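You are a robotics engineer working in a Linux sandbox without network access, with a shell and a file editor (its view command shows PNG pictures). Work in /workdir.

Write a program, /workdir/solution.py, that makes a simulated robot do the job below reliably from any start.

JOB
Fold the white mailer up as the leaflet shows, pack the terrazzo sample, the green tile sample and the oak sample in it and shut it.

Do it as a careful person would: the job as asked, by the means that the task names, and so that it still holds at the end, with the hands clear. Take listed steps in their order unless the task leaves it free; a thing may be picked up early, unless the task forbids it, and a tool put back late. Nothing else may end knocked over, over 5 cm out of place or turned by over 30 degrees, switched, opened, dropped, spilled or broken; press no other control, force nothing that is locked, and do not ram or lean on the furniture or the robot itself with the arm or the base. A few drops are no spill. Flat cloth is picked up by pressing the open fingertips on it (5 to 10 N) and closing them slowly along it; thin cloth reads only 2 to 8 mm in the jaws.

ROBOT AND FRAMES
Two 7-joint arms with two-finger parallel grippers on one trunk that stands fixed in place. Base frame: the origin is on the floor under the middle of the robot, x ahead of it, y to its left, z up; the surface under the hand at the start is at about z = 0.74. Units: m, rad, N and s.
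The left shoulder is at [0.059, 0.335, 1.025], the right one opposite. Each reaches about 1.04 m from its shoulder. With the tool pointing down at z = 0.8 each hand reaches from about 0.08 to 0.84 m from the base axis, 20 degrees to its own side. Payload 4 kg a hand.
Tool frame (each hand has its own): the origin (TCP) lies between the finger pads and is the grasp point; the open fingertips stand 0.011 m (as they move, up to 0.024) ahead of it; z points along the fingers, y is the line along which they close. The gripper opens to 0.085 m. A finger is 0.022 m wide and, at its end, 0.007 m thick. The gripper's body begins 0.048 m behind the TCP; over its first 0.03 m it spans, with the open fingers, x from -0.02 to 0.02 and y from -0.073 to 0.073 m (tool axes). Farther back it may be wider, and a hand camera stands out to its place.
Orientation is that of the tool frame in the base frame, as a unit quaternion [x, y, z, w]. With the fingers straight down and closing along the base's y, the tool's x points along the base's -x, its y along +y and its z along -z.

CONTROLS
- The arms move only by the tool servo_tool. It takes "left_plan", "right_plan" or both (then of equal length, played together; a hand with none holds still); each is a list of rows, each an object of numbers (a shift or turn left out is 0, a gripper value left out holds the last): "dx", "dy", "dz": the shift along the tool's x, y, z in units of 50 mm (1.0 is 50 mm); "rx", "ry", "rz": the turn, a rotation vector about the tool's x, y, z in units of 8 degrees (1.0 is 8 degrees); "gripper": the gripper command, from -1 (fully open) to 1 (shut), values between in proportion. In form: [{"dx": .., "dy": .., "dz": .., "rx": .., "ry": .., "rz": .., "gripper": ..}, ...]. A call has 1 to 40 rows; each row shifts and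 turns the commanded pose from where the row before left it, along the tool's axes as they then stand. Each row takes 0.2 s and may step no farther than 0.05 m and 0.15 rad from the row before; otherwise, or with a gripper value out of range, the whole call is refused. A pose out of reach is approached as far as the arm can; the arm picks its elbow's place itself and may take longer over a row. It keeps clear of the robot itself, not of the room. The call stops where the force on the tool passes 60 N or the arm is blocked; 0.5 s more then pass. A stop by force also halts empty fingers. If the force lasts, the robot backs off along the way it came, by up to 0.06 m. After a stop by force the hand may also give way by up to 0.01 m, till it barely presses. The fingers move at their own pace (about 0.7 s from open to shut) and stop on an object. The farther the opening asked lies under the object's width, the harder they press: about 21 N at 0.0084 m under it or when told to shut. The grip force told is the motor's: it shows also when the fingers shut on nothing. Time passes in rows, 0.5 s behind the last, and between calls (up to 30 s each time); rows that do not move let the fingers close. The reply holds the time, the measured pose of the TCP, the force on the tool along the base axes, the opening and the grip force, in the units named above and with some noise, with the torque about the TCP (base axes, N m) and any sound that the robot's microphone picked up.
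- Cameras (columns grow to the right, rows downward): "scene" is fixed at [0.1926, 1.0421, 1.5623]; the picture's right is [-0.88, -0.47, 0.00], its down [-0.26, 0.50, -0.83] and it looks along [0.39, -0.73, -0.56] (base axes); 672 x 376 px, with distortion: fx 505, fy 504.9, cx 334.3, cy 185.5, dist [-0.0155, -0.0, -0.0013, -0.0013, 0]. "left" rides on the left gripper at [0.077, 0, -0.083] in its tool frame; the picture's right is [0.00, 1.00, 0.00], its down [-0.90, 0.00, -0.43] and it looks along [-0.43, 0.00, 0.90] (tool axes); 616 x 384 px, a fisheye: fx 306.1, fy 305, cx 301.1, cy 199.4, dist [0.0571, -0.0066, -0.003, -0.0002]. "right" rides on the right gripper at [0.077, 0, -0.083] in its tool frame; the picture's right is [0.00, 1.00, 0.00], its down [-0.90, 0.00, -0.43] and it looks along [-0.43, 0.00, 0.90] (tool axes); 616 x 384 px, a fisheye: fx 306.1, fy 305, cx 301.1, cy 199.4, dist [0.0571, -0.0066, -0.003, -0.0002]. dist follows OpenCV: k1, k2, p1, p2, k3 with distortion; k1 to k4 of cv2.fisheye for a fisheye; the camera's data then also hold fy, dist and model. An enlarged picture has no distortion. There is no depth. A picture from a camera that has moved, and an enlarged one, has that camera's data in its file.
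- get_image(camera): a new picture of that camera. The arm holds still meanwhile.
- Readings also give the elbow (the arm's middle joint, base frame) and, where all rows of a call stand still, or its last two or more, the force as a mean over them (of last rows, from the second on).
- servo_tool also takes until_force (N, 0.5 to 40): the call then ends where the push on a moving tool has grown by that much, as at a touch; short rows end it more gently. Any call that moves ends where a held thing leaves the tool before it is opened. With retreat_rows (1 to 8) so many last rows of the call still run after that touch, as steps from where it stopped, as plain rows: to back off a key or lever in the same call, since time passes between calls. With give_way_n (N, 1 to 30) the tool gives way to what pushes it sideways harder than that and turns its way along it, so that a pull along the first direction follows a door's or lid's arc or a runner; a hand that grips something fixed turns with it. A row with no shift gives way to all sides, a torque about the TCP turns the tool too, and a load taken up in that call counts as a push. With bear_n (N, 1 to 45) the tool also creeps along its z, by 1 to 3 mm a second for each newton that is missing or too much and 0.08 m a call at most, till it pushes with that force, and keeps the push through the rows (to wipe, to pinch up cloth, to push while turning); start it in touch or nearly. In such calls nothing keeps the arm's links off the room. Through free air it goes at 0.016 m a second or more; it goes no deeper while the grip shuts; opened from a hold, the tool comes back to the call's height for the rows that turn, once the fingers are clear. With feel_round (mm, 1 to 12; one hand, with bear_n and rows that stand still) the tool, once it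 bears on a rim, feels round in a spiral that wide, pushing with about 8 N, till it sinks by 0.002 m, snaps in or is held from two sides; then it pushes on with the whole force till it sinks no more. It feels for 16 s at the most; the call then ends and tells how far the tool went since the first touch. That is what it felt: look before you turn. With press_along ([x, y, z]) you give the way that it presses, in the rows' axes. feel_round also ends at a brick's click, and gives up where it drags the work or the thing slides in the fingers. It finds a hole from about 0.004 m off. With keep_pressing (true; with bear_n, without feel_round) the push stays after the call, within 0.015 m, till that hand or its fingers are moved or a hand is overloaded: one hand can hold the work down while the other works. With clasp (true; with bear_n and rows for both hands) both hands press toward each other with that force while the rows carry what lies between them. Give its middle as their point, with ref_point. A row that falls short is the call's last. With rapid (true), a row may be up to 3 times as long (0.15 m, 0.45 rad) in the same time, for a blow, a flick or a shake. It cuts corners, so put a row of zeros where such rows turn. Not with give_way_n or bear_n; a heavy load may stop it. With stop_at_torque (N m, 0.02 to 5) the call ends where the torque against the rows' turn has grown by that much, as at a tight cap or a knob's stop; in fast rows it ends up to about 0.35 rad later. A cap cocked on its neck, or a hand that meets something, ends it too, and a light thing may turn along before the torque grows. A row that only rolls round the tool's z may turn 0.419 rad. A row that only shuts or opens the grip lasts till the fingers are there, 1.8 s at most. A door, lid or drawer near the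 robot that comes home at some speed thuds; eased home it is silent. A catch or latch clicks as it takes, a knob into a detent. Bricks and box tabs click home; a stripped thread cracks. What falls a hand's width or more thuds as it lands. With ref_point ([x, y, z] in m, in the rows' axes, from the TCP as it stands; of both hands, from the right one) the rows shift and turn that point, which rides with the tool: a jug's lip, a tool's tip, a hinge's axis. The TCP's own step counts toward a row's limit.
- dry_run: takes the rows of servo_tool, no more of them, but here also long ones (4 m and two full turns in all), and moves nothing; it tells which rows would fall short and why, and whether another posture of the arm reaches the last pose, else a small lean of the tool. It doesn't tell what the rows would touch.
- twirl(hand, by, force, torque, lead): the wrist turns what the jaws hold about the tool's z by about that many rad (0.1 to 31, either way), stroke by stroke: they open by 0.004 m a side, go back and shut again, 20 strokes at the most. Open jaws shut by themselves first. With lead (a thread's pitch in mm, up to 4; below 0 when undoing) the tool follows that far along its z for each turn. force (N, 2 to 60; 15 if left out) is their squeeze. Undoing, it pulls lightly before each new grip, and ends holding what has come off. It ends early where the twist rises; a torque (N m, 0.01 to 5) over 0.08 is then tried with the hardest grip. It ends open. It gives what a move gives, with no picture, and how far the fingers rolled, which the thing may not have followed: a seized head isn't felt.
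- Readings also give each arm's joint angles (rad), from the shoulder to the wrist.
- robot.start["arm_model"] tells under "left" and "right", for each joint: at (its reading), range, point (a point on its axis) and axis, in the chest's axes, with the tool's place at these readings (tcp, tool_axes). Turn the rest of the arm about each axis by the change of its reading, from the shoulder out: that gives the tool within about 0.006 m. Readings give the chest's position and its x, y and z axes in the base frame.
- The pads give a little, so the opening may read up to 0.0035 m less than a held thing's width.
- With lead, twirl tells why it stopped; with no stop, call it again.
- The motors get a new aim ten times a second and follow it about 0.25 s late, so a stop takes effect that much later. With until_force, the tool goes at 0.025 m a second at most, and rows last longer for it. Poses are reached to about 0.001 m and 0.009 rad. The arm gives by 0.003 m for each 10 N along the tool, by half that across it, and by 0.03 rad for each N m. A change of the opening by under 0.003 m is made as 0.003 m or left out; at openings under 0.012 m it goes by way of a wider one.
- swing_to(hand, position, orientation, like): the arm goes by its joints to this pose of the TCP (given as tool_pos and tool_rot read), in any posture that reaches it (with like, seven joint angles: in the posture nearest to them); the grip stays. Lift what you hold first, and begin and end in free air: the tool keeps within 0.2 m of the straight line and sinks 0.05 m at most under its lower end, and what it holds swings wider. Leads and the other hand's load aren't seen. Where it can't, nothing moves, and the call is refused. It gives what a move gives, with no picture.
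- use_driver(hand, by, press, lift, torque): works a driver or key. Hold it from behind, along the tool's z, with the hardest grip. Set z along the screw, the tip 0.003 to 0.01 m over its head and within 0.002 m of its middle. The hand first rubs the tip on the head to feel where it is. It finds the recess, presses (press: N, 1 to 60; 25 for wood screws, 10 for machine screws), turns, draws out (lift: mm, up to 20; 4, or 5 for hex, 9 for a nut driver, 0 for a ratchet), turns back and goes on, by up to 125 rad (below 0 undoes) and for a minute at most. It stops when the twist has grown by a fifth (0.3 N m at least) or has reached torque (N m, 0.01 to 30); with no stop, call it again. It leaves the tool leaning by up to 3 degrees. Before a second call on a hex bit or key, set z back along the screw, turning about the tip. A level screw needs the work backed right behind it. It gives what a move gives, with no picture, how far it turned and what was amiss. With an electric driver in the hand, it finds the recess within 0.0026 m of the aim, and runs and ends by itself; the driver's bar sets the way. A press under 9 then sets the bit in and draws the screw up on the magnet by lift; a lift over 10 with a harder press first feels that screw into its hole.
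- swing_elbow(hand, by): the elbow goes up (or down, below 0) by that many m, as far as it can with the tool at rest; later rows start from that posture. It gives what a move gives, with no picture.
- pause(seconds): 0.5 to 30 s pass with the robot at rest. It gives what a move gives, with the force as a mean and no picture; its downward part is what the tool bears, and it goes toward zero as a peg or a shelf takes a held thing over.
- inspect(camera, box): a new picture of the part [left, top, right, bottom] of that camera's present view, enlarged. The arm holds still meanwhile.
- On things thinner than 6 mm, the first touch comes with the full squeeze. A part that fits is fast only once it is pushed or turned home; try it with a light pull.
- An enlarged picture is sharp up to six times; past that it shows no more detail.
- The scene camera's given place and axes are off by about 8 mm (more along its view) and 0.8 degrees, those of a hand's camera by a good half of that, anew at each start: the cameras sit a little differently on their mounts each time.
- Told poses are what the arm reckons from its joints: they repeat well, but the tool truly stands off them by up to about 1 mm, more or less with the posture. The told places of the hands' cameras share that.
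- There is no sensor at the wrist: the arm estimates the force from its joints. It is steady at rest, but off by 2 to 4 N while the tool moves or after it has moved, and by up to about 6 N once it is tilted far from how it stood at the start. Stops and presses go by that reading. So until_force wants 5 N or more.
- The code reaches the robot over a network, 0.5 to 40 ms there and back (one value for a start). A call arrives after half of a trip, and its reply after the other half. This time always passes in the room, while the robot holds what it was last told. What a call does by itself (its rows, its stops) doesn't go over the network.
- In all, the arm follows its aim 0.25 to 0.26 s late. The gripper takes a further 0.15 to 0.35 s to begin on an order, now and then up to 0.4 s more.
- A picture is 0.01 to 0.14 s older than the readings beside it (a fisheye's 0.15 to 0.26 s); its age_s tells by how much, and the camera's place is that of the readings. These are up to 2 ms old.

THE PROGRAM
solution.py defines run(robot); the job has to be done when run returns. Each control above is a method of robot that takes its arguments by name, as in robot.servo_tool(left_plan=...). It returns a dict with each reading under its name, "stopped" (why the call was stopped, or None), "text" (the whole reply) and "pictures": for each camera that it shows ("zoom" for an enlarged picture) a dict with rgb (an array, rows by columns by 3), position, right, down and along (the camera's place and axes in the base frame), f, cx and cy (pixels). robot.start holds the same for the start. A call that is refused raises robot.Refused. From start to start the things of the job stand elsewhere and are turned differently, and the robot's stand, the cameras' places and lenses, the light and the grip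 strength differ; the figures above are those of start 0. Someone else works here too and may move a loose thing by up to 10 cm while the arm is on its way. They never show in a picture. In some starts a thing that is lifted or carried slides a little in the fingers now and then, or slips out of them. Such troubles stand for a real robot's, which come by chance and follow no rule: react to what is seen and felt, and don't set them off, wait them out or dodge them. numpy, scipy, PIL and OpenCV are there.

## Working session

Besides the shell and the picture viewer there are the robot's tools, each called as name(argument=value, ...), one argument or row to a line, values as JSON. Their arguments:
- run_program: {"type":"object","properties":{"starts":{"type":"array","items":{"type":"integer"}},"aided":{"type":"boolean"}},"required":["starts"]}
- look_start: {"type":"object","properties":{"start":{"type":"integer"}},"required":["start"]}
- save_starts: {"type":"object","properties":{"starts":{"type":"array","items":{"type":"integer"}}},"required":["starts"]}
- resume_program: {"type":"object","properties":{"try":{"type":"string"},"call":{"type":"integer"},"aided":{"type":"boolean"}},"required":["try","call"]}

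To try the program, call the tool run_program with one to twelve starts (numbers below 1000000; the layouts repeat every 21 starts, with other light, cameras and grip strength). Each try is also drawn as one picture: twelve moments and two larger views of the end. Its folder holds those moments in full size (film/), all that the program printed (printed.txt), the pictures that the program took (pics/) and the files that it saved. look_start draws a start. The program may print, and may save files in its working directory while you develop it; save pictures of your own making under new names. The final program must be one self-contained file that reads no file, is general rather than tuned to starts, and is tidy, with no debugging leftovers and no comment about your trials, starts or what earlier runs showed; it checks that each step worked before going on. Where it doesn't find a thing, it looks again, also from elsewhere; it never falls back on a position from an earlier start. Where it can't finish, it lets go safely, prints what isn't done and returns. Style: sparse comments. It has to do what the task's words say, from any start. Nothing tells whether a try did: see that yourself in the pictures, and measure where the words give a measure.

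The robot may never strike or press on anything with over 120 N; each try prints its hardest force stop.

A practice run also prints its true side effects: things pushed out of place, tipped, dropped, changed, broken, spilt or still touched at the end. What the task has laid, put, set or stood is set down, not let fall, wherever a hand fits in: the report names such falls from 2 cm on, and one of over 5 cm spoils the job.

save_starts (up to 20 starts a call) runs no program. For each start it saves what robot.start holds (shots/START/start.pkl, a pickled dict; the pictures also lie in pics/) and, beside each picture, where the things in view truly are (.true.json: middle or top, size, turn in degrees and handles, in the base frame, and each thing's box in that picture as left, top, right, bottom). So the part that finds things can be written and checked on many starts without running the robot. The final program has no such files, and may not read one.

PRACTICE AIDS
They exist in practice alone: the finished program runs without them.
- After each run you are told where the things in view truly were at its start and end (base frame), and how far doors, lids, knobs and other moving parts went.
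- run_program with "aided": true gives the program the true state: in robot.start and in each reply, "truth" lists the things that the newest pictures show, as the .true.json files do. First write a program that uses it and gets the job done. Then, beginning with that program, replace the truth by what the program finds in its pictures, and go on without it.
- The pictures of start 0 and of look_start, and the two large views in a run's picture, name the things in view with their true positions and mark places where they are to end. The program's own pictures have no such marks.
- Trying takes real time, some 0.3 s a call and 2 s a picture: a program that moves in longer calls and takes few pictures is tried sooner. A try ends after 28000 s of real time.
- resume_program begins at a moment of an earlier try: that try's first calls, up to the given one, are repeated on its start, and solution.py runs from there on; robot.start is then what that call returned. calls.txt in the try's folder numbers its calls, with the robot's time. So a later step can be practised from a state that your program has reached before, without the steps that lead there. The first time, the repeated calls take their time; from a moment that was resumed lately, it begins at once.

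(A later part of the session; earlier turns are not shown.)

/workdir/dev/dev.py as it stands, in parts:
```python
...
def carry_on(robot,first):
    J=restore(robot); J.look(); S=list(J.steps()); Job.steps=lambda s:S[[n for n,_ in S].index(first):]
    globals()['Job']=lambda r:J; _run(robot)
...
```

run_program(
  starts=[0,1,3,12],
  aided=true,
)

```text
start 0: the program ran to its end; ended at 1686 s after 803 calls; force stops 0; side effects: none; picture: runs/046_start0/film.png
truly, at the start (base frame, m): white mailer middle [0.66, 0.039, 0.741], turned 103.0 degrees; terrazzo sample middle [0.727, -0.218, 0.748], turned -169.0 degrees; white mailer inside top [0.656, 0.038, 0.743], turned 103.0 degrees; green tile sample middle [0.617, -0.429, 0.748], turned 108.0 degrees; oak sample middle [0.599, 0.391, 0.748], turned 33.0 degrees; white mailer right back ear middle [0.553, 0.13, 0.741], turned to 0.0 degrees (shut 90.0, open 0.0); white mailer right lid wing middle [0.471, 0.106, 0.741], turned to 0.0 degrees (shut 90.0, open 0.0); white mailer right inner wall middle [0.615, 0.237, 0.741], turned to -0.0 degrees (shut 90.0, open 0.0); white mailer right wall top middle [0.623, 0.201, 0.741], turned to -0.0 degrees (shut 90.0, open 0.0); white mailer right outer wall middle [0.632, 0.164, 0.741], turned to -0.0 degrees (shut 90.0, open 0.0); white mailer left lid wing middle [0.518, -0.103, 0.741], turned to 0.0 degrees (shut 90.0, open 0.0); white mailer back wall middle [0.576, 0.02, 0.741], turned to -0.0 degrees (shut 90.0, open 0.0); white mailer lid middle [0.494, 0.002, 0.741], turned to -0.0 degrees (shut 90.0, open 0.0); white mailer right front ear middle [0.717, 0.168, 0.741], turned to -0.0 degrees (shut 90.0, open 0.0); white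 mailer left back ear middle [0.602, -0.089, 0.741], turned to 0.0 degrees (shut 90.0, open 0.0); white mailer tuck flap middle [0.415, -0.016, 0.741], turned to -0.0 degrees (shut 90.0, open 0.0)
truly, at the end (base frame, m): white mailer middle [0.489, -0.005, 0.741], turned -92.0 degrees; terrazzo sample middle [0.481, -0.003, 0.751], turned -90.0 degrees; green tile sample middle [0.483, -0.006, 0.767], turned 88.0 degrees; oak sample middle [0.483, -0.005, 0.783], turned 87.0 degrees; white mailer tuck flap middle [0.468, -0.004, 0.91], turned to 49.3 degrees (shut 90.0, open 0.0); white mailer right lid wing middle [0.492, -0.09, 0.845], turned to 83.6 degrees (shut 90.0, open 0.0); white mailer left lid wing middle [0.499, 0.079, 0.845], turned to 83.6 degrees (shut 90.0, open 0.0); white mailer lid middle [0.518, -0.006, 0.856], turned to 23.4 degrees (shut 90.0, open 0.0); white mailer right wall top middle [0.485, -0.095, 0.811], turned to 89.5 degrees (shut 90.0, open 0.0); white mailer left wall top middle [0.492, 0.085, 0.811], turned to 90.4 degrees (shut 90.0, open 0.0); white mailer right outer wall middle [0.485, -0.099, 0.776], turned to 89.6 degrees (shut 90.0, open 0.0); white mailer right inner wall middle [0.485, -0.091, 0.777], turned to 89.9 degrees (shut 90.0, open 0.0); white mailer left outer wall middle [0.492, 0.088, 0.776], turned to 89.6 degrees (shut 90.0, open 0.0); white mailer left inner wall middle [0.492, 0.081, 0.777], turned to 89.0 degrees (shut 90.0, open 0.0)
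truly, parts that move: white mailer right back ear turns from 90 (shut) to 0 (open) degrees: 0 at the start, -1 to 143.8 on the way, 89.4 at the end; white mailer right lid wing turns from 90 (shut) to 0 (open) degrees: 0 at the start, 0 to 94.2 on the way, 83.6 at the end; white mailer right inner wall turns from 90 (shut) to 0 (open) degrees: -0 at the start, -0 to 127.1 on the way, 89.9 at the end; white mailer right wall top turns from 90 (shut) to 0 (open) degrees: -0 at the start, -0.4 to 90.5 on the way, 89.5 at the end; white mailer right outer wall turns from 90 (shut) to 0 (open) degrees: -0 at the start, -0 to 90.4 on the way, 89.6 at the end; white mailer left lid wing turns from 90 (shut) to 0 (open) degrees: 0 at the start, 0 to 92.5 on the way, 83.6 at the end; white mailer back wall turns from 90 (shut) to 0 (open) degrees: -0 at the start, -0 to 102.5 on the way, 90.9 at the end; white mailer lid turns from 90 (shut) to 0 (open) degrees: -0 at the start, -39.9 to 41.9 on the way, 23.4 at the end

start 1: the program ran to its end; ended at 1558 s after 766 calls; force stops 0; side effects: none; picture: runs/046_start1/film.png
truly, at the start (base frame, m): white mailer middle [0.689, -0.111, 0.741], turned 106.0 degrees; terrazzo sample middle [0.622, -0.355, 0.748], turned 89.0 degrees; white mailer inside top [0.685, -0.112, 0.743], turned 106.0 degrees; green tile sample middle [0.822, -0.39, 0.748], turned 72.0 degrees; oak sample middle [0.826, 0.3, 0.748], turned -129.0 degrees; white mailer left lid wing middle [0.556, -0.261, 0.741], turned to 0.0 degrees (shut 90.0, open 0.0); white mailer left back ear middle [0.639, -0.243, 0.741], turned to 0.0 degrees (shut 90.0, open 0.0); white mailer tuck flap middle [0.448, -0.181, 0.741],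 turned to -0.0 degrees (shut 90.0, open 0.0); white mailer lid middle [0.525, -0.159, 0.741], turned to -0.0 degrees (shut 90.0, open 0.0); white mailer back wall middle [0.606, -0.135, 0.741], turned to -0.0 degrees (shut 90.0, open 0.0); white mailer left wall top middle [0.735, -0.271, 0.741], turned to -0.0 degrees (shut 90.0, open 0.0); white mailer left inner wall middle [0.745, -0.306, 0.741], turned to -0.0 degrees (shut 90.0, open 0.0); white mailer left outer wall middle [0.724, -0.234, 0.741], turned to -0.0 degrees (shut 90.0, open 0.0); white mailer right lid wing middle [0.496, -0.055, 0.741], turned to 0.0 degrees (shut 90.0, open 0.0); white mailer right inner wall middle [0.633, 0.084, 0.741], turned to -0.0 degrees (shut 90.0, open 0.0); white mailer right back ear middle [0.576, -0.026, 0.741], turned to 0.0 degrees (shut 90.0, open 0.0)
truly, at the end (base frame, m): white mailer middle [0.488, -0.008, 0.741], turned -92.0 degrees; terrazzo sample middle [0.48, -0.006, 0.751], turned 86.0 degrees; green tile sample middle [0.483, -0.009, 0.767], turned 87.0 degrees; oak sample middle [0.481, -0.007, 0.783], turned -92.0 degrees; white mailer tuck flap middle [0.47, -0.007, 0.912], turned to 49.6 degrees (shut 90.0, open 0.0); white mailer right lid wing middle [0.494, -0.093, 0.846], turned to 83.2 degrees (shut 90.0, open 0.0); white mailer left lid wing middle [0.499, 0.077, 0.846], turned to 83.2 degrees (shut 90.0, open 0.0); white mailer lid middle [0.519, -0.009, 0.857], turned to 21.9 degrees (shut 90.0, open 0.0); white mailer right wall top middle [0.485, -0.098, 0.811], turned to 88.1 degrees (shut 90.0, open 0.0); white mailer left wall top middle [0.49, 0.082, 0.81], turned to 92.2 degrees (shut 90.0, open 0.0); white mailer right outer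 wall middle [0.485, -0.101, 0.776], turned to 89.6 degrees (shut 90.0, open 0.0); white mailer right inner wall middle [0.485, -0.094, 0.777], turned to 91.3 degrees (shut 90.0, open 0.0); white mailer left outer wall middle [0.491, 0.086, 0.776], turned to 89.6 degrees (shut 90.0, open 0.0); white mailer left inner wall middle [0.49, 0.079, 0.777], turned to 87.2 degrees (shut 90.0, open 0.0)
truly, parts that move: white mailer left lid wing turns from 90 (shut) to 0 (open) degrees: 0 at the start, 0 to 92.9 on the way, 83.2 at the end; white mailer left back ear turns from 90 (shut) to 0 (open) degrees: 0 at the start, -13.3 to 144 on the way, 89.4 at the end; white mailer tuck flap turns from 90 (shut) to 0 (open) degrees: -0 at the start, -3 to 90.4 on the way, 49.6 at the end; white mailer lid turns from 90 (shut) to 0 (open) degrees: -0 at the start, -39.8 to 42.2 on the way, 21.9 at the end; white mailer back wall turns from 90 (shut) to 0 (open) degrees: -0 at the start, -0 to 100.9 on the way, 90.8 at the end; white mailer left wall top turns from 90 (shut) to 0 (open) degrees: -0 at the start, -0.5 to 92.9 on the way, 92.2 at the end; white mailer left inner wall turns from 90 (shut) to 0 (open) degrees: -0 at the start, -0 to 126.4 on the way, 87.2 at the end; white mailer left outer wall turns from 90 (shut) to 0 (open) degrees: -0 at the start, -1.1 to 90.4 on the way, 89.6 at the end

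start 3: the program ran to its end; ended at 1231 s after 620 calls; force stops 33, the hardest at 67 N; side effects: none; picture: runs/046_start3/film.png
truly, at the start (base frame, m): white mailer middle [0.577, 0.04, 0.741], turned -116.0 degrees; terrazzo sample middle [0.769, -0.22, 0.748], turned 0.0 degrees; white mailer inside top [0.58, 0.039, 0.743], turned -116.0 degrees; green tile sample middle [0.825, -0.393, 0.748], turned 148.0 degrees; oak sample middle [0.848, 0.221, 0.748], turned 109.0 degrees; white mailer left front ear middle [0.551, 0.179, 0.741], turned to -0.0 degrees (shut 90.0, open 0.0); white mailer front wall middle [0.5, 0.079, 0.741], turned to 0.0 degrees (shut 90.0, open 0.0); white mailer left outer wall middle [0.634, 0.155, 0.741], turned to -0.0 degrees (shut 90.0, open 0.0); white mailer left wall top middle [0.65, 0.189, 0.741], turned to -0.0 degrees (shut 90.0, open 0.0); white mailer left inner wall middle [0.667, 0.222, 0.741], turned to -0.0 degrees (shut 90.0, open 0.0); white mailer right inner wall middle [0.486, -0.141, 0.741], turned to -0.0 degrees (shut 90.0, open 0.0); white mailer right wall top middle [0.503, -0.108, 0.741], turned to -0.0 degrees (shut 90.0, open 0.0); white mailer left back ear middle [0.702, 0.104, 0.741], turned to 0.0 degrees (shut 90.0, open 0.0); white mailer right front ear middle [0.451, -0.023, 0.741], turned to -0.0 degrees (shut 90.0, open 0.0); white mailer back wall middle [0.654, 0.002, 0.741], turned to -0.0 degrees (shut 90.0, open 0.0); white mailer right outer wall middle [0.519, -0.074, 0.741], turned to -0.0 degrees (shut 90.0, open 0.0)
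truly, at the end (base frame, m): white mailer middle [0.488, -0.011, 0.742], turned -103.0 degrees; terrazzo sample middle [0.74, -0.241, 0.748], turned 0.0 degrees; white mailer inside top [0.492, -0.012, 0.743], turned -103.0 degrees; green tile sample middle [0.737, -0.393, 0.748], turned 148.0 degrees; oak sample middle [0.729, 0.243, 0.748], turned 105.0 degrees; white mailer tuck flap middle [0.549, -0.026, 0.941], turned to 0.3 degrees (shut 90.0, open 0.0); white mailer right lid wing middle [0.521, -0.13, 0.859], turned to 1.4 degrees (shut 90.0, open 0.0); white mailer left lid wing middle [0.571, 0.079, 0.86], turned to 0.0 degrees (shut 90.0, open 0.0); white mailer lid middle [0.546, -0.025, 0.86], turned to 3.4 degrees (shut 90.0, open 0.0); white mailer right inner wall middle [0.457, -0.14, 0.798], turned to 72.3 degrees (shut 90.0, open 0.0); white mailer right wall top middle [0.452, -0.164, 0.774], turned to 43.8 degrees (shut 90.0, open 0.0); white mailer right back ear middle [0.498, -0.113, 0.777], turned to 72.7 degrees (shut 90.0, open 0.0); white mailer left front ear middle [0.478, 0.084, 0.777], turned to 87.9 degrees (shut 90.0, open 0.0); white mailer right front ear middle [0.436, -0.092, 0.776], turned to 88.0 degrees (shut 90.0, open 0.0); white mailer left back ear middle [0.54, 0.071, 0.777], turned to 83.7 degrees (shut 90.0, open 0.0); white mailer right outer wall middle [0.459, -0.133, 0.756], turned to 24.8 degrees (shut 90.0, open 0.0)
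truly, parts that move: white mailer left front ear turns from 90 (shut) to 0 (open) degrees: -0 at the start, -23.5 to 148.9 on the way, 87.9 at the end; white mailer front wall turns from 90 (shut) to 0 (open) degrees: 0 at the start, 0 to 145 on the way, 86 at the end; white mailer left outer wall turns from 90 (shut) to 0 (open) degrees: -0 at the start, -15.7 to 0.6 on the way, -0.8 at the end; white mailer left wall top turns from 90 (shut) to 0 (open) degrees: -0 at the start, -0.5 to 2.5 on the way, 0.3 at the end; white mailer left inner wall turns from 90 (shut) to 0 (open) degrees: -0 at the start, -0.2 to 4.1 on the way, 0.3 at the end; white mailer right inner wall turns from 90 (shut) to 0 (open) degrees: -0 at the start, -0 to 125.6 on the way, 72.3 at the end; white mailer right wall top turns from 90 (shut) to 0 (open) degrees: -0 at the start, -0.3 to 76.5 on the way, 43.8 at the end; white mailer left back ear turns from 90 (shut) to 0 (open) degrees: 0 at the start, -13.2 to 143.1 on the way, 83.7 at the end

start 12: the program ran to its end; ended at 1415 s after 701 calls; force stops 0; side effects: none; picture: runs/046_start12/film.png
truly, at the start (base frame, m): white mailer middle [0.55, -0.085, 0.741], turned -114.0 degrees; terrazzo sample middle [0.724, -0.338, 0.748], turned 150.0 degrees; white mailer inside top [0.553, -0.087, 0.743], turned -114.0 degrees; green tile sample middle [0.762, -0.489, 0.748], turned 96.0 degrees; oak sample middle [0.692, 0.194, 0.748], turned -74.0 degrees; white mailer left front ear middle [0.519, 0.052, 0.741], turned to -0.0 degrees (shut 90.0, open 0.0); white mailer left wall top middle [0.618, 0.066, 0.741], turned to -0.0 degrees (shut 90.0, open 0.0); white mailer left outer wall middle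 [0.602, 0.031, 0.741], turned to -0.0 degrees (shut 90.0, open 0.0); white mailer left inner wall middle [0.633, 0.1, 0.741], turned to -0.0 degrees (shut 90.0, open 0.0); white mailer front wall middle [0.471, -0.05, 0.741], turned to 0.0 degrees (shut 90.0, open 0.0); white mailer left back ear middle [0.673, -0.017, 0.741], turned to 0.0 degrees (shut 90.0, open 0.0); white mailer right inner wall middle [0.466, -0.27, 0.741], turned to -0.0 degrees (shut 90.0, open 0.0); white mailer right wall top middle [0.482, -0.237, 0.741], turned to -0.0 degrees (shut 90.0, open 0.0); white mailer right outer wall middle [0.497, -0.202, 0.741], turned to -0.0 degrees (shut 90.0, open 0.0); white mailer back wall middle [0.628, -0.121, 0.741], turned to -0.0 degrees (shut 90.0, open 0.0); white mailer right front ear middle [0.426, -0.153, 0.741], turned to -0.0 degrees (shut 90.0, open 0.0)
truly, at the end (base frame, m): white mailer middle [0.482, -0.002, 0.741], turned -93.0 degrees; terrazzo sample middle [0.472, -0.003, 0.751], turned 86.0 degrees; green tile sample middle [0.476, -0.001, 0.767], turned 88.0 degrees; oak sample middle [0.477, -0.001, 0.783], turned -93.0 degrees; white mailer tuck flap middle [0.463, -0.002, 0.911], turned to 49.1 degrees (shut 90.0, open 0.0); white mailer right lid wing middle [0.486, -0.088, 0.845], turned to 83.5 degrees (shut 90.0, open 0.0); white mailer left lid wing middle [0.494, 0.082, 0.845], turned to 83.5 degrees (shut 90.0, open 0.0); white mailer lid middle [0.513, -0.004, 0.856], turned to 23.1 degrees (shut 90.0, open 0.0); white mailer right wall top middle [0.478, -0.093, 0.81], turned to 91.6 degrees (shut 90.0, open 0.0); white mailer left wall top middle [0.487, 0.088, 0.81], turned to 91.8 degrees (shut 90.0, open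 0.0); white mailer right outer wall middle [0.478, -0.096, 0.776], turned to 89.6 degrees (shut 90.0, open 0.0); white mailer left outer wall middle [0.487, 0.091, 0.776], turned to 89.6 degrees (shut 90.0, open 0.0); white mailer right inner wall middle [0.478, -0.089, 0.777], turned to 87.8 degrees (shut 90.0, open 0.0); white mailer left inner wall middle [0.487, 0.084, 0.777], turned to 87.6 degrees (shut 90.0, open 0.0)
truly, parts that move: white mailer left front ear turns from 90 (shut) to 0 (open) degrees: -0 at the start, -27.9 to 148.5 on the way, 89.4 at the end; white mailer left wall top turns from 90 (shut) to 0 (open) degrees: -0 at the start, -0.5 to 92.5 on the way, 91.8 at the end; white mailer left outer wall turns from 90 (shut) to 0 (open) degrees: -0 at the start, -1.2 to 90.4 on the way, 89.6 at the end; white mailer left inner wall turns from 90 (shut) to 0 (open) degrees: -0 at the start, -0 to 127.7 on the way, 87.6 at the end; white mailer front wall turns from 90 (shut) to 0 (open) degrees: 0 at the start, 0 to 147 on the way, 89.5 at the end; white mailer left back ear turns from 90 (shut) to 0 (open) degrees: 0 at the start, -13.2 to 143.9 on the way, 89.4 at the end; white mailer right inner wall turns from 90 (shut) to 0 (open) degrees: -0 at the start, -0 to 125.3 on the way, 87.8 at the end; white mailer right wall top turns from 90 (shut) to 0 (open) degrees: -0 at the start, -0.4 to 92.7 on the way, 91.6 at the end
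```

```bash
cd /workdir
sed -n '/== shut/,$p' runs/046_start0/log.txt | grep -v "^   sample\|^   find" | cut -c1-230 | head -40
```

```text
== shut the lid
#678 1412s bent | r [ 56.8 -25.2 145.3] o3 F[-1 -1  1] j[37 33 13] | l [-40.   63.5  45.8] o0 F[0 2 0] j[ -3  89 -24]
      T (490.2 -5.2 -91.8) tuck=90 tilt 0
#689 1437s LOOK 0.46 (489.4 -5.2 -92.6) err [ 0.8 -0.2 -0.4] f=90 b=91 lid=23 tuck=49 fe=90/90 be=90/90 o=90/90 t=92/92 i=88/88 w=84/85 | true: 
   !! call 691 servo_tool None ['right hand out of reach, approached as far as the arm can: row 12 (row 12: the arm would meet the other arm; short by 0.008 m and 0.07 rad)']
Backing off: a move was cut short (out of reach).
   !! call 694 servo_tool None ['right hand out of reach, approached as far as the arm can: row 2 (row 2: the arm would meet the other arm; short by 0.013 m and 0.0 rad)']
   !! call 696 servo_tool None ['right hand out of reach, approached as far as the arm can: row 3 (row 3: the arm would meet the other arm; short by 0.009 m and 0.0 rad)']
   !! call 697 servo_tool None ['left hand out of reach, approached as far as the arm can: row 6 (row 6: joint 6 at its end (1 is at the shoulder); short by 0.008 m and 0.0 rad)']
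#707 1476s LOOK 0.47 (489.7 -5.1 -92.6) err [ 1.1 -0.1 -0.4] f=90 b=91 lid=23 tuck=48 fe=90/90 be=90/90 o=90/90 t=92/92 i=88/88 w=84/84 | true: 
NOT DONE 0
#716 1486s LOOK 0.49 (489.7 -5.2 -92.6) err [ 1.1 -0.2 -0.4] f=89 b=91 lid=24 tuck=48 fe=90/90 be=90/90 o=90/90 t=92/92 i=88/88 w=86/84 | true: 
   !! call 720 servo_tool None ['right hand out of reach, approached as far as the arm can: row 12 (row 12: the arm would meet the other arm; short by 0.01 m and 0.087 rad)']
Backing off: a move was cut short (out of reach).
   !! call 723 servo_tool None ['right hand out of reach, approached as far as the arm can: row 2 (row 2: the arm would meet the other arm; short by 0.014 m and 0.0 rad)']
   !! call 725 servo_tool None ['right hand out of reach, approached as far as the arm can: row 3 (row 3: the arm would meet the other arm; short by 0.014 m and 0.0 rad)']
   !! call 726 servo_tool None ['left hand out of reach, approached as far as the arm can: row 6 (row 6: joint 6 at its end (1 is at the shoulder); short by 0.014 m and 0.0 rad)']
#736 1540s LOOK 0.49 (489.8 -5.1 -92.6) err [ 1.2 -0.1 -0.4] f=89 b=91 lid=23 tuck=48 fe=90/90 be=90/90 o=90/90 t=92/92 i=88/88 w=83/84 | true: 
NOT DONE 1
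#745 1552s LOOK 0.49 (489.8 -5.1 -92.6) err [ 1.2 -0.1 -0.4] f=89 b=92 lid=23 tuck=48 fe=90/90 be=90/90 o=90/90 t=92/92 i=88/88 w=83/84 | true: 
   !! call 749 servo_tool None ['right hand out of reach, approached as far as the arm can: row 12 (row 12: the arm would meet the other arm; short by 0.01 m and 0.087 rad)']
Backing off: a move was cut short (out of reach).
   !! call 752 servo_tool None ['right hand out of reach, approached as far as the arm can: row 2 (row 2: the arm would meet the other arm; short by 0.014 m and 0.0 rad)']
   !! call 754 servo_tool None ['right hand out of reach, approached as far as the arm can: row 3 (row 3: the arm would meet the other arm; short by 0.012 m and 0.0 rad)']
   !! call 755 servo_tool None ['left hand out of reach, approached as far as the arm can: row 6 (row 6: joint 6 at its end (1 is at the shoulder); short by 0.015 m and 0.0 rad)']
#765 1605s LOOK 0.49 (489.6 -5.0 -92.6) err [ 1.  -0.  -0.4] f=89 b=91 lid=23 tuck=48 fe=90/90 be=90/90 o=90/90 t=92/92 i=88/88 w=85/84 | true: 
NOT DONE 2
#774 1615s LOOK 0.50 (489.8 -5.1 -92.6) err [ 1.2 -0.1 -0.4] f=89 b=91 lid=23 tuck=48 fe=90/90 be=90/90 o=90/90 t=92/92 i=88/88 w=84/84 | true: 
   !! call 778 servo_tool None ['right hand out of reach, approached as far as the arm can: row 12 (row 12: the arm would meet the other arm; short by 0.01 m and 0.087 rad)']
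Backing off: a move was cut short (out of reach).
   !! call 781 servo_tool None ['right hand out of reach, approached as far as the arm can: row 2 (row 2: the arm would meet the other arm; short by 0.011 m and 0.0 rad)']
   !! call 783 servo_tool None ['right hand out of reach, approached as far as the arm can: row 3 (row 3: the arm would meet the other arm; short by 0.01 m and 0.0 rad)']
   !! call 784 servo_tool None ['left hand out of reach, approached as far as the arm can: row 6 (row 6: joint 6 at its end (1 is at the shoulder); short by 0.015 m and 0.0 rad)']
#794 1668s LOOK 0.49 (489.8 -5.0 -92.6) err [ 1.2 -0.  -0.4] f=89 b=91 lid=23 tuck=48 fe=90/90 be=90/90 o=90/90 t=92/92 i=88/88 w=85/84 | true: 
NOT DONE 3
Stopped: 4 tries did not work. Not done: shut the lid
```

```bash
cd /workdir && sed -n '/== raise the right/,$p' runs/046_start3/log.txt | grep -v "^   sample\|^   find" | cut -c1-200 | head -50
```

```text
== raise the right wall
#279 634s CONFIRM 0.63 80 0.8 (506.5 7.9 -92.3) err [-0.1  0.1 -0.1] f=80 b=79 lid=4 fe=87/89 be=86/85 w=2/-0 | true: 
#281 638s preload | r [207.  -26.6   1.9] o61 F[ 8 -1  2] j[ 50  40 118] | l [-23.9 -10.2   3.3] o0 F[-1 -2 23] j[ 55  52 107]
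      T (506.6 7.8 -92.2)  tilt 0
#284 643s curled | r [165.5 -26.5  70.5] o60 F[0 2 0] j[ 39  36 133] | l [-23.9 -10.1   3.3] o0 F[-1 -2 23] j[ 55  52 107]
      T (506.6 8.0 -92.2) iR=53 tR=8 oR=5 tilt 0
#294 653s LOOK 0.59 (506.6 8.7 -92.3) err [-0.   0.9 -0.1] f=81 b=79 lid=4 tuck=-1 fe=86/89 be=85/84 o=1/1 i=28/-1 w=2/0 | true: 
#296 658s hook | r [202.  -21.7  39.9] o48 F[2 3 0] j[ 37  34 154] | l [-23.1 -10.1   3.3] o0 F[-1 -2 23] j[ 55  52 107]
      T (506.6 7.8 -92.2)  tilt 0
#299 664s side | r [ 44.7 -21.8 130.8] o48 F[1 2 1] j[ 31  28 136] | l [-23.  -10.1   3.3] o0 F[-1 -2 23] j[ 55  52 107]
      T (506.6 7.6 -92.0) iR=47 tR=8 oR=83 tilt 0
#313 681s LOOK 0.69 (506.6 7.7 -92.3) err [ 0.   0.1 -0.3] f=80 b=79 lid=4 tuck=-1 fe=87/89 be=86/84 o=43/1 t=-1/-1 i=31/-1 w=2/-0 | true: 
== latch the right wall
#319 695s CONFIRM 0.72 98 1.1 (506.6 7.7 -92.3) err [ 0.  -0.2 -0.1] f=80 b=79 lid=4 tuck=-1 fe=87/89 be=86/84 o=43/1 t=-1/-1 i=31/-1 w=2/-0 | true: 
#326 722s straight | r [200.4 -41.1 210.9] o85 F[0 1 0] j[ 33  70 127] | l [-197.8   -1.6    2.9] o0 F[-1 -5 33] j[ 50  44 132]
      T (506.7 7.7 -91.9) iR=27 front=86 back=84 tilt 0
#334 740s F36 | r [92.1 17.5 19.5] o9 F[ 9 -6 49] j[89 38 62] | l [-197.8   -1.6    2.9] o0 F[ 0 -4 31] j[ 50  44 132]
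      T (506.8 7.6 -91.8) iR=119 oR=90 beR=90 tR=60 back=84 front=86 tilt 0
#337 741s F44 | r [92.1 17.6 19.3] o9 F[ 9 -6 55] j[90 38 60] | l [-197.8   -1.6    2.9] o0 F[ 0 -3 31] j[ 50  44 132]
      T (506.8 7.6 -91.8) iR=118 oR=90 beR=90 tR=62 back=84 front=86 tilt 0
#340 742s F50 | r [92.1 17.8 17.5] o9 F[ 9 -6 57] j[92 38 58] | l [-197.8   -1.6    2.9] o0 F[ 0 -3 31] j[ 50  44 132]
      T (506.8 7.6 -91.8) iR=115 oR=90 beR=90 tR=64 back=84 front=86 tilt 0
#344 748s F22 | r [90.  15.  11.2] o13 F[ 1  0 22] j[86 37 65] | l [-197.8   -1.6    2.9] o0 F[-1 -4 32] j[ 50  44 132]
      T (506.8 7.6 -91.8) oR=90 iR=106 beR=89 tR=70 back=84 front=86 tilt 0
#348 754s F36 | r [92.1 16.3 13. ] o9 F[ 8 -3 38] j[87 37 64] | l [-197.8   -1.5    2.9] o0 F[-1 -4 32] j[ 50  44 132]
      T (507.0 7.6 -91.8) oR=90 iR=116 beR=90 tR=64 back=84 front=86 tilt 0
#351 755s F44 | r [92.1 16.3 12.9] o9 F[ 8 -3 45] j[88 37 63] | l [-197.8   -1.6    2.9] o0 F[ 0 -4 32] j[ 50  44 132]
      T (507.0 7.6 -91.8) oR=90 iR=116 beR=90 tR=64 back=84 front=86 tilt 0
#354 756s F50 | r [92.1 16.3 12.7] o9 F[ 9 -3 52] j[88 37 62] | l [-197.8   -1.6    2.9] o0 F[ 0 -4 31] j[ 50  44 132]
      T (507.0 7.6 -91.8) oR=90 iR=114 beR=90 tR=66 back=84 front=86 tilt 0
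#358 763s F22 | r [90.  14.4 11.3] o13 F[ 3  1 20] j[86 38 65] | l [-197.8   -1.5    2.9] o0 F[-1 -4 32] j[ 50  44 132]
      T (507.0 7.6 -91.8) oR=90 iR=106 beR=89 tR=70 back=84 front=86 tilt 0
#362 768s F36 | r [91.9 14.7 12.3] o9 F[ 6 -3 37] j[87 37 64] | l [-197.8   -1.5    2.9] o0 F[-1 -4 32] j[ 50  44 132]
      T (507.2 7.6 -91.8) oR=90 iR=114 beR=90 tR=66 back=84 front=86 tilt 0
#365 769s F44 | r [91.9 14.7 12.1] o9 F[ 8 -4 47] j[87 37 63] | l [-197.8   -1.5    2.9] o0 F[ 0 -3 32] j[ 50  44 132]
      T (507.2 7.6 -91.8) oR=90 iR=113 beR=90 tR=67 back=84 front=86 tilt 0
#368 770s F50 | r [91.9 14.5 11.7] o9 F[ 8 -3 52] j[88 37 63] | l [-197.8   -1.5    2.9] o0 F[ 0 -3 31] j[ 50  44 132]
      T (507.2 7.6 -91.8) oR=90 iR=111 beR=90 tR=69 back=84 front=86 tilt 0
#383 788s LOOK 0.68 (507.6 7.8 -92.1) err [-0.6 -0.3 -0.1] f=86 b=83 lid=5 tuck=-1 fe=88/89 be=86/84 o=91/1 t=67/-1 i=50/-1 w=2/-0 | true: iR=108
NOT DONE 0
#388 798s SURVEY (507.6 7.8 -92.1) err [-0.6 -0.3 -0.1] f=86 b=83 lid=5 tuck=-1 fe=88/89 be=86/84 o=91/1 t=67/-1 i=50/-1 w=2/-0 | true: iR=108 t[ 740 -241  748    0    0] g[ 737 -393  748  148    0] o
#394 811s CONFIRM 0.72 90 1.3 (507.6 7.8 -92.1) err [-0.   0.1 -0.5] f=86 b=83 lid=5 tuck=-1 fe=88/89 be=86/84 o=91/1 t=67/-1 i=50/-1 w=2/-0 | true: 
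#401 838s straight | r [200.3 -43.3 211.8] o85 F[1 0 0] j[ 35  71 126] | l [-198.6   -2.5    2.7] o0 F[-4 -6 35] j[ 48  43 134]
      T (501.7 7.0 -93.3) tR=41 iR=72 tilt 0
   !! call 409 servo_tool stopped in row 6 (right hand): the force on the tool passed its limit at 64 N (the readings are from after the stop); the commanded pose is now the measured one []
#409 864s F36 | r [90.4 18.  40.6] o35 F[ 3 -2  3] j[81 43 70] | l [-198.7   -1.2    3.3] o0 F[-3 -3  5] j[ 48  43 133]
      T (501.9 8.6 -93.7) beR=83 iR=65 oR=40 feR=83 tR=56 tilt 0
   !! call 412 servo_tool stopped in row 12 (right hand): the force on the tool passed its limit at 64 N (the readings are from after the stop); the commanded pose is now the measured one []
#412 866s F44 | r [90.2 19.4 40.9] o35 F[ 1 -3  4] j[82 42 68] | l [-199.2   -0.     3.8] o0 F[-2 -2  2] j[ 48  43 134]
      T (502.4 9.1 -93.9) iR=69 oR=40 feR=84 tR=53 tilt 0
```

```bash
cd /workdir && for s in 0 1 12; do echo "## $s"; grep -A1 " F[0-9][0-9] |\|straight" runs/046_start$s/log.txt | grep -v "^--" | sed 's/ j\[[^]]*\]//g' | cut -c1-150; done
```

```text
## 0
#434 973s straight | r [200.9 -42.  212.1] o85 F[-1  0  2] | l [-198.4   -3.8    2.5] o0 F[-2 -2 33]
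      T (475.6 1.4 -90.4) iR=26 front=85 back=84 tilt 0
#443 991s F36 | r [91.4 18.3 10.7] o10 F[ 5 -2 40] | l [-198.5   -3.8    2.6] o0 F[-1 -8 39]
      T (475.8 0.0 -90.0) oR=90 iR=94 beR=89 tR=87 back=85 front=86 tilt 0
#510 1103s F36 | r [ 84.7 -14.4  72.1] o0 F[ 0  1 13] | l [-90.3  19.   11.6] o9 F[-2  0 38]
      T (477.0 0.7 -90.0) oL=90 iL=100 beL=90 tL=80 tilt 0
## 1
#375 838s straight | r [201.3 -43.1 211.8] o85 F[ 2 -1  2] | l [-197.4   -1.7    2.7] o0 F[-2 -2 35]
      T (480.6 2.4 -91.5) iR=25 tR=6 front=87 back=83 tilt 0
#386 860s F36 | r [93.8 19.3 14.1] o10 F[11 -7 46] | l [-197.9   -1.8    2.5] o0 F[-1 -4 37]
      T (481.6 -1.4 -91.5) oR=90 iR=117 beR=90 tR=62 back=81 front=87 tilt 0
#389 861s F44 | r [93.8 19.4 12.9] o10 F[ 9 -7 53] | l [-197.9   -1.8    2.5] o0 F[-1 -4 37]
      T (481.6 -1.4 -91.5) oR=90 iR=110 beR=90 tR=70 back=81 front=87 tilt 0
#392 862s F50 | r [93.7 19.4 12.5] o10 F[10 -6 60] | l [-197.9   -1.8    2.5] o0 F[-1 -4 36]
      T (481.6 -1.4 -91.5) oR=90 iR=108 beR=90 tR=72 back=81 front=87 tilt 0
#396 868s F22 | r [91.9 18.7 11.6] o13 F[ 6 -1 28] | l [-197.9   -1.7    2.5] o0 F[-1 -5 37]
      T (481.6 -1.4 -91.5) oR=90 iR=106 beR=90 tR=70 back=81 front=87 tilt 0
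#400 874s F36 | r [93.7 18.3 11.4] o10 F[11 -2 41] | l [-197.9   -1.8    2.5] o0 F[-1 -4 37]
      T (481.6 -1.4 -91.5) oR=90 iR=104 beR=90 tR=76 back=81 front=87 tilt 0
#403 875s F44 | r [93.7 18.3 10.9] o10 F[11 -2 51] | l [-197.9   -1.8    2.5] o0 F[-1 -4 37]
      T (481.6 -1.4 -91.5) oR=90 iR=101 beR=90 tR=79 back=81 front=87 tilt 0
#406 876s F50 | r [93.7 18.3 10.2] o10 F[11  0 56] | l [-198.    -1.8    2.5] o0 F[-1 -4 37]
      T (481.6 -1.4 -91.5) oR=90 iR=99 beR=90 tR=82 back=82 front=88 tilt 0
#473 986s F36 | r [ 85.7 -16.2  72.4] o0 F[ 0  1 13] | l [-90.6  18.4  12. ] o9 F[-3 -1 40]
      T (482.3 -0.3 -91.5) oL=90 iL=100 beL=90 tR=88 tL=81 iR=91 tilt 0
## 12
#332 725s straight | r [200.5 -39.6 210.5] o85 F[0 1 1] | l [-198.9   -1.2    2.9] o0 F[-3  0 31]
      T (469.3 2.7 -91.7) iR=26 tR=2 front=87 back=84 tilt 0
#341 743s F36 | r [91.3 19.8 11.2] o10 F[ 5  1 38] | l [-199.6   -1.4    2.7] o0 F[-2 -6 38]
      T (469.2 1.2 -91.8) oR=90 iR=99 tR=81 feR=89 back=84 front=86 tilt 0
#408 849s F36 | r [ 82.8 -15.3  71.5] o0 F[ 0  2 12] | l [-89.9  19.2  11.6] o9 F[-2 -1 37]
      T (469.0 1.3 -91.8) oL=90 iL=98 beL=90 tL=82 tilt 0
```

```bash
cd /workdir && for s in 0 1 3 12; do echo "## $s"; sed '/== shut/,$d' runs/046_start$s/log.txt | sed '/== latch the right/,$ {/^/!b}' | grep "Backing\|NOT DONE\|^drag\|^held\|^grip\|stack\|LOST\|Stopped" | sed 's/ | .*//' | cut -c1-110 | tr '\n' ';'; echo; grep "CONFIRM" runs/046_start$s/log.txt | awk '{printf "%s/%s/%s ",$4,$5,$6}'; echo; grep " LOOK" runs/046_start$s/log.txt | awk '{printf "%s ",$4}'; echo; done
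```

```text
## 0
drag terrazzo [ 728. -220.  740.] [ 720. -260.  740.];Backing off: the fingertips felt nothing.;Backing off: the back wall did not lift.;NOT DONE 0;grip 54.0 21.0;held None 54.0;#583 1227s stack 18.8;grip 50.4 19.0;held (array([301.1,  -1.8,   0. ]), np.float64(182.20288214578932)) 50.4;#617 1281s stack 34.8;grip 52.400000000000006 17.7;held None 52.400000000000006;#651 1329s stack 50.7;
0.88/73/1.6 0.86/71/1.9 0.65/60/1.7 0.78/53/0.9 0.79/64/1.2 0.84/59/1.3 0.78/79/0.6 0.86/57/1.2 0.66/83/1.4 0.70/73/1.2 0.88/111/1.0 0.65/80/1.1 0.69/81/1.1 0.83/120/1.6 0.83/109/1.3 0.59/70/0.6 0.66/86/1.5 0.73/74/1.1 0.64/72/0.9 0.41/32/0.6 0.74/91/0.8 0.74/95/1.0 0.65/78/0.7 
0.89 0.65 0.66 0.66 0.94 0.74 0.67 0.85 0.81 0.75 0.59 0.72 0.66 0.56 0.56 0.52 0.64 0.66 0.66 0.66 0.34 0.46 0.47 0.49 0.49 0.49 0.49 0.50 0.49 
## 1
Backing off: the fingertips felt nothing.;drag green tile [ 824. -392.  740.] [ 732. -392.  740.];Backing off: the fingertips felt nothing.;drag green tile [ 824. -384.  740.] [ 732. -380.  740.];drag oak [828. 300. 740.] [732. 304. 740.];grip 52.8 24.6;held None 52.8;#546 1102s stack 18.7;grip 50.4 22.9;held (array([298. ,  -3.6,   0. ]), np.float64(182.31469381046182)) 50.4;#580 1155s stack 34.7;grip 51.9 26.2;held None 51.9;#614 1206s stack 50.5;
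0.89/65/0.2 0.87/67/0.6 0.92/53/0.6 0.83/36/0.5 0.77/40/0.1 0.71/44/2.0 0.70/63/0.6 0.89/72/0.8 0.82/75/0.9 0.79/73/0.7 0.89/109/0.3 0.65/71/0.8 0.75/118/0.7 0.80/109/0.6 0.59/73/0.2 0.70/94/0.8 0.68/67/0.8 0.56/52/0.8 0.53/53/0.6 0.63/80/0.4 0.60/81/0.9 0.72/80/0.5 
0.89 0.64 0.82 0.81 0.78 0.58 0.74 0.68 0.55 0.61 0.55 0.62 0.62 0.60 0.62 0.32 0.52 0.50 0.48 0.49 0.49 0.49 0.50 0.50 
## 3
drag terrazzo [ 764. -224.  740.] [ 732. -248.  740.];drag green tile [ 820. -392.  740.] [ 732. -392.  740.];drag oak [852. 220. 740.] [732. 244. 740.];Backing off: the back wall did not lift.;NOT DONE 0;NOT DONE 0;NOT DONE 1;NOT DONE 2;NOT DONE 3;Stopped: 4 tries did not work. Not done: latch the right wall, raise the left wall, latch the left wall, lay t;
0.84/50/2.2 0.74/72/2.1 0.87/118/0.4 0.71/91/1.0 0.73/92/1.0 0.78/119/1.1 0.76/84/0.8 0.63/80/0.8 0.72/98/1.1 0.72/90/1.3 0.80/97/0.6 0.81/99/0.7 
0.93 0.71 0.71 0.70 0.94 0.73 0.84 0.79 0.71 0.59 0.69 0.68 0.70 0.70 0.63 
## 12
drag oak [692. 196. 740.] [696. 232. 740.];drag green tile [ 764. -492.  740.] [ 708. -488.  740.];Backing off: the fingertips felt nothing.;drag green tile [ 764. -488.  740.] [ 696. -476.  740.];Backing off: the back wall did not lift.;NOT DONE 0;grip 52.5 18.9;held (array([296.8,  -7.8,   0. ]), np.float64(181.84223612591546)) 52.5;#481 962s stack 18.3;grip 50.0 19.0;held (array([297.6,  -3.6,   0. ]), np.float64(182.7337323231361)) 50.0;#515 1015s stack 34.5;grip 52.2 18.0;held None 52.2;#549 1064s stack 50.4;
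0.78/63/0.5 0.75/74/0.6 0.87/109/0.3 0.66/80/0.4 0.73/90/0.5 0.89/106/0.8 0.79/117/0.7 0.65/82/0.8 0.72/107/0.6 0.67/67/0.4 0.58/60/0.2 0.52/54/0.4 0.72/83/0.1 0.68/90/0.2 0.66/88/0.4 
0.92 0.69 0.67 0.68 0.92 0.71 0.85 0.83 0.79 0.65 0.74 0.65 0.54 0.60 0.55 0.65 0.61 0.62 0.62 0.36 0.50 0.51 0.52 0.53 0.51 0.52 0.52 0.53 
```

```bash
cd /workdir && sed -n '/== raise the back/,/== fold the right/p' runs/046_start12/log.txt | grep -v "^   sample\|^   find" | sed 's/ j\[[^]]*\]//g' | cut -c1-170; for s in 0 1 12; do grep -B1 "felt nothing" runs/046_start$s/log.txt | grep pressed | cut -c1-170; done
```

```text
== raise the back wall
#113 241s CONFIRM 0.66 80 0.4 (476.0 -1.8 -90.9) err [1.4 0.2 0.1] f=87 fe=-12/-12 | true: 
#117 261s 108 | r [ 92.  -35.8 151.4] o85 F[ 0 -1  1] | l [-18.1 -24.9   4.7] o0 F[-4 -3 32]
      T (474.6 -2.4 -90.8)  tilt 0
#127 278s LOOK 0.69 (475.9 -2.2 -90.9) err [ 1.3  0.2 -0.1] f=76 fe=-13/-12 | true: front=85
#132 299s 108 | r [ 92.1 -35.6 150.8] o85 F[0 0 0] | l [-18.  -24.6   4.8] o0 F[-3 -2 31]
      T (474.8 -2.6 -90.6) front=85 tilt 0
#142 318s LOOK 0.67 (476.1 -2.5 -90.9) err [ 1.1  0.3 -0.2] f=85 fe=-12/-11 | true: 
#147 340s 108 | r [ 92.  -34.8 150.4] o85 F[-1  0 -1] | l [-17.9 -24.8   4.8] o0 F[-3 -2 31]
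      T (474.6 -3.0 -91.0)  tilt 0
#157 358s LOOK 0.68 (476.1 -2.9 -90.9) err [ 1.3  0.1 -0.2] f=85 b=3 fe=-12/-11 be=-0/-1 | true: 
Backing off: the back wall did not lift.
#174 382s LOOK 0.92 (470.7 3.2 -91.7) err [0.8 0.3 0.1] f=84 lid=-1 fe=-12/-11 | true: 
NOT DONE 0
#179 388s SURVEY (470.7 3.2 -91.7) err [0.7 0.2 0.3] f=84 lid=-1 fe=-12/-11 | true:  t[ 724 -338  748  150    0] g[ 695 -476  748   95    0] o[696 229 748 -74   0]
#185 401s CONFIRM 0.73 90 0.5 (470.7 3.2 -91.7) err [ 1.1  0.4 -0.1] f=84 lid=-1 fe=-12/-11 | true: 
#189 421s 108 | r [ 91.2 -32.3 150.3] o85 F[0 1 2] | l [-19.7 -24.7   4.8] o0 F[-4 -3 36]
      T (469.7 2.7 -91.9) wR=6 back=102 lid=8 tilt 0
#199 438s LOOK 0.71 (471.5 2.8 -91.8) err [1.7 0.4 0. ] f=82 b=52 tuck=1 fe=-12/-11 be=-1/-1 | true: 
#206 460s back | r [ 94.5 -74.2  62.7] o86 F[0 2 8] | l [-199.2   -1.6    2.7] o0 F[-1 -2 45]
      T (469.9 2.3 -91.8) wR=14 beL=-4 lid=16 tilt 0
#221 495s LOOK 0.85 (470.2 2.8 -91.6) err [ 0.5  0.1 -0.1] f=80 b=84 lid=3 tuck=1 fe=-12/-13 be=-2/-1 | true: 
== fold the right ears in
#98 208s pressed | r [86.7 89.2  2.6] o0 F[ 1 -1  5] j[ 21  39 -48] | l [-87.8  -8.    2.9] o0 F[ 1 -1  7] j[ -9  49 -18]
#93 203s pressed | r [89.8 83.6  2.5] o0 F[1 1 5] j[ 21  39 -47] | l [-91.6  -5.6   3.4] o0 F[-3  0  8] j[ -3  48 -23]
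#156 356s pressed | r [381.9 357.5  19.4] o0 F[ 0 -2  6] j[17 45 -4] | l [-207.2    4.1  443.6] o85 F[1 1 0] j[ 19  97 150]
#50 106s pressed | r [478.9 307.5  17.1] o0 F[-1  0  4] j[ 9 54  9] | l [-210.5    8.9  442.6] o85 F[-1  1 -1] j[ 23  98 147]
```

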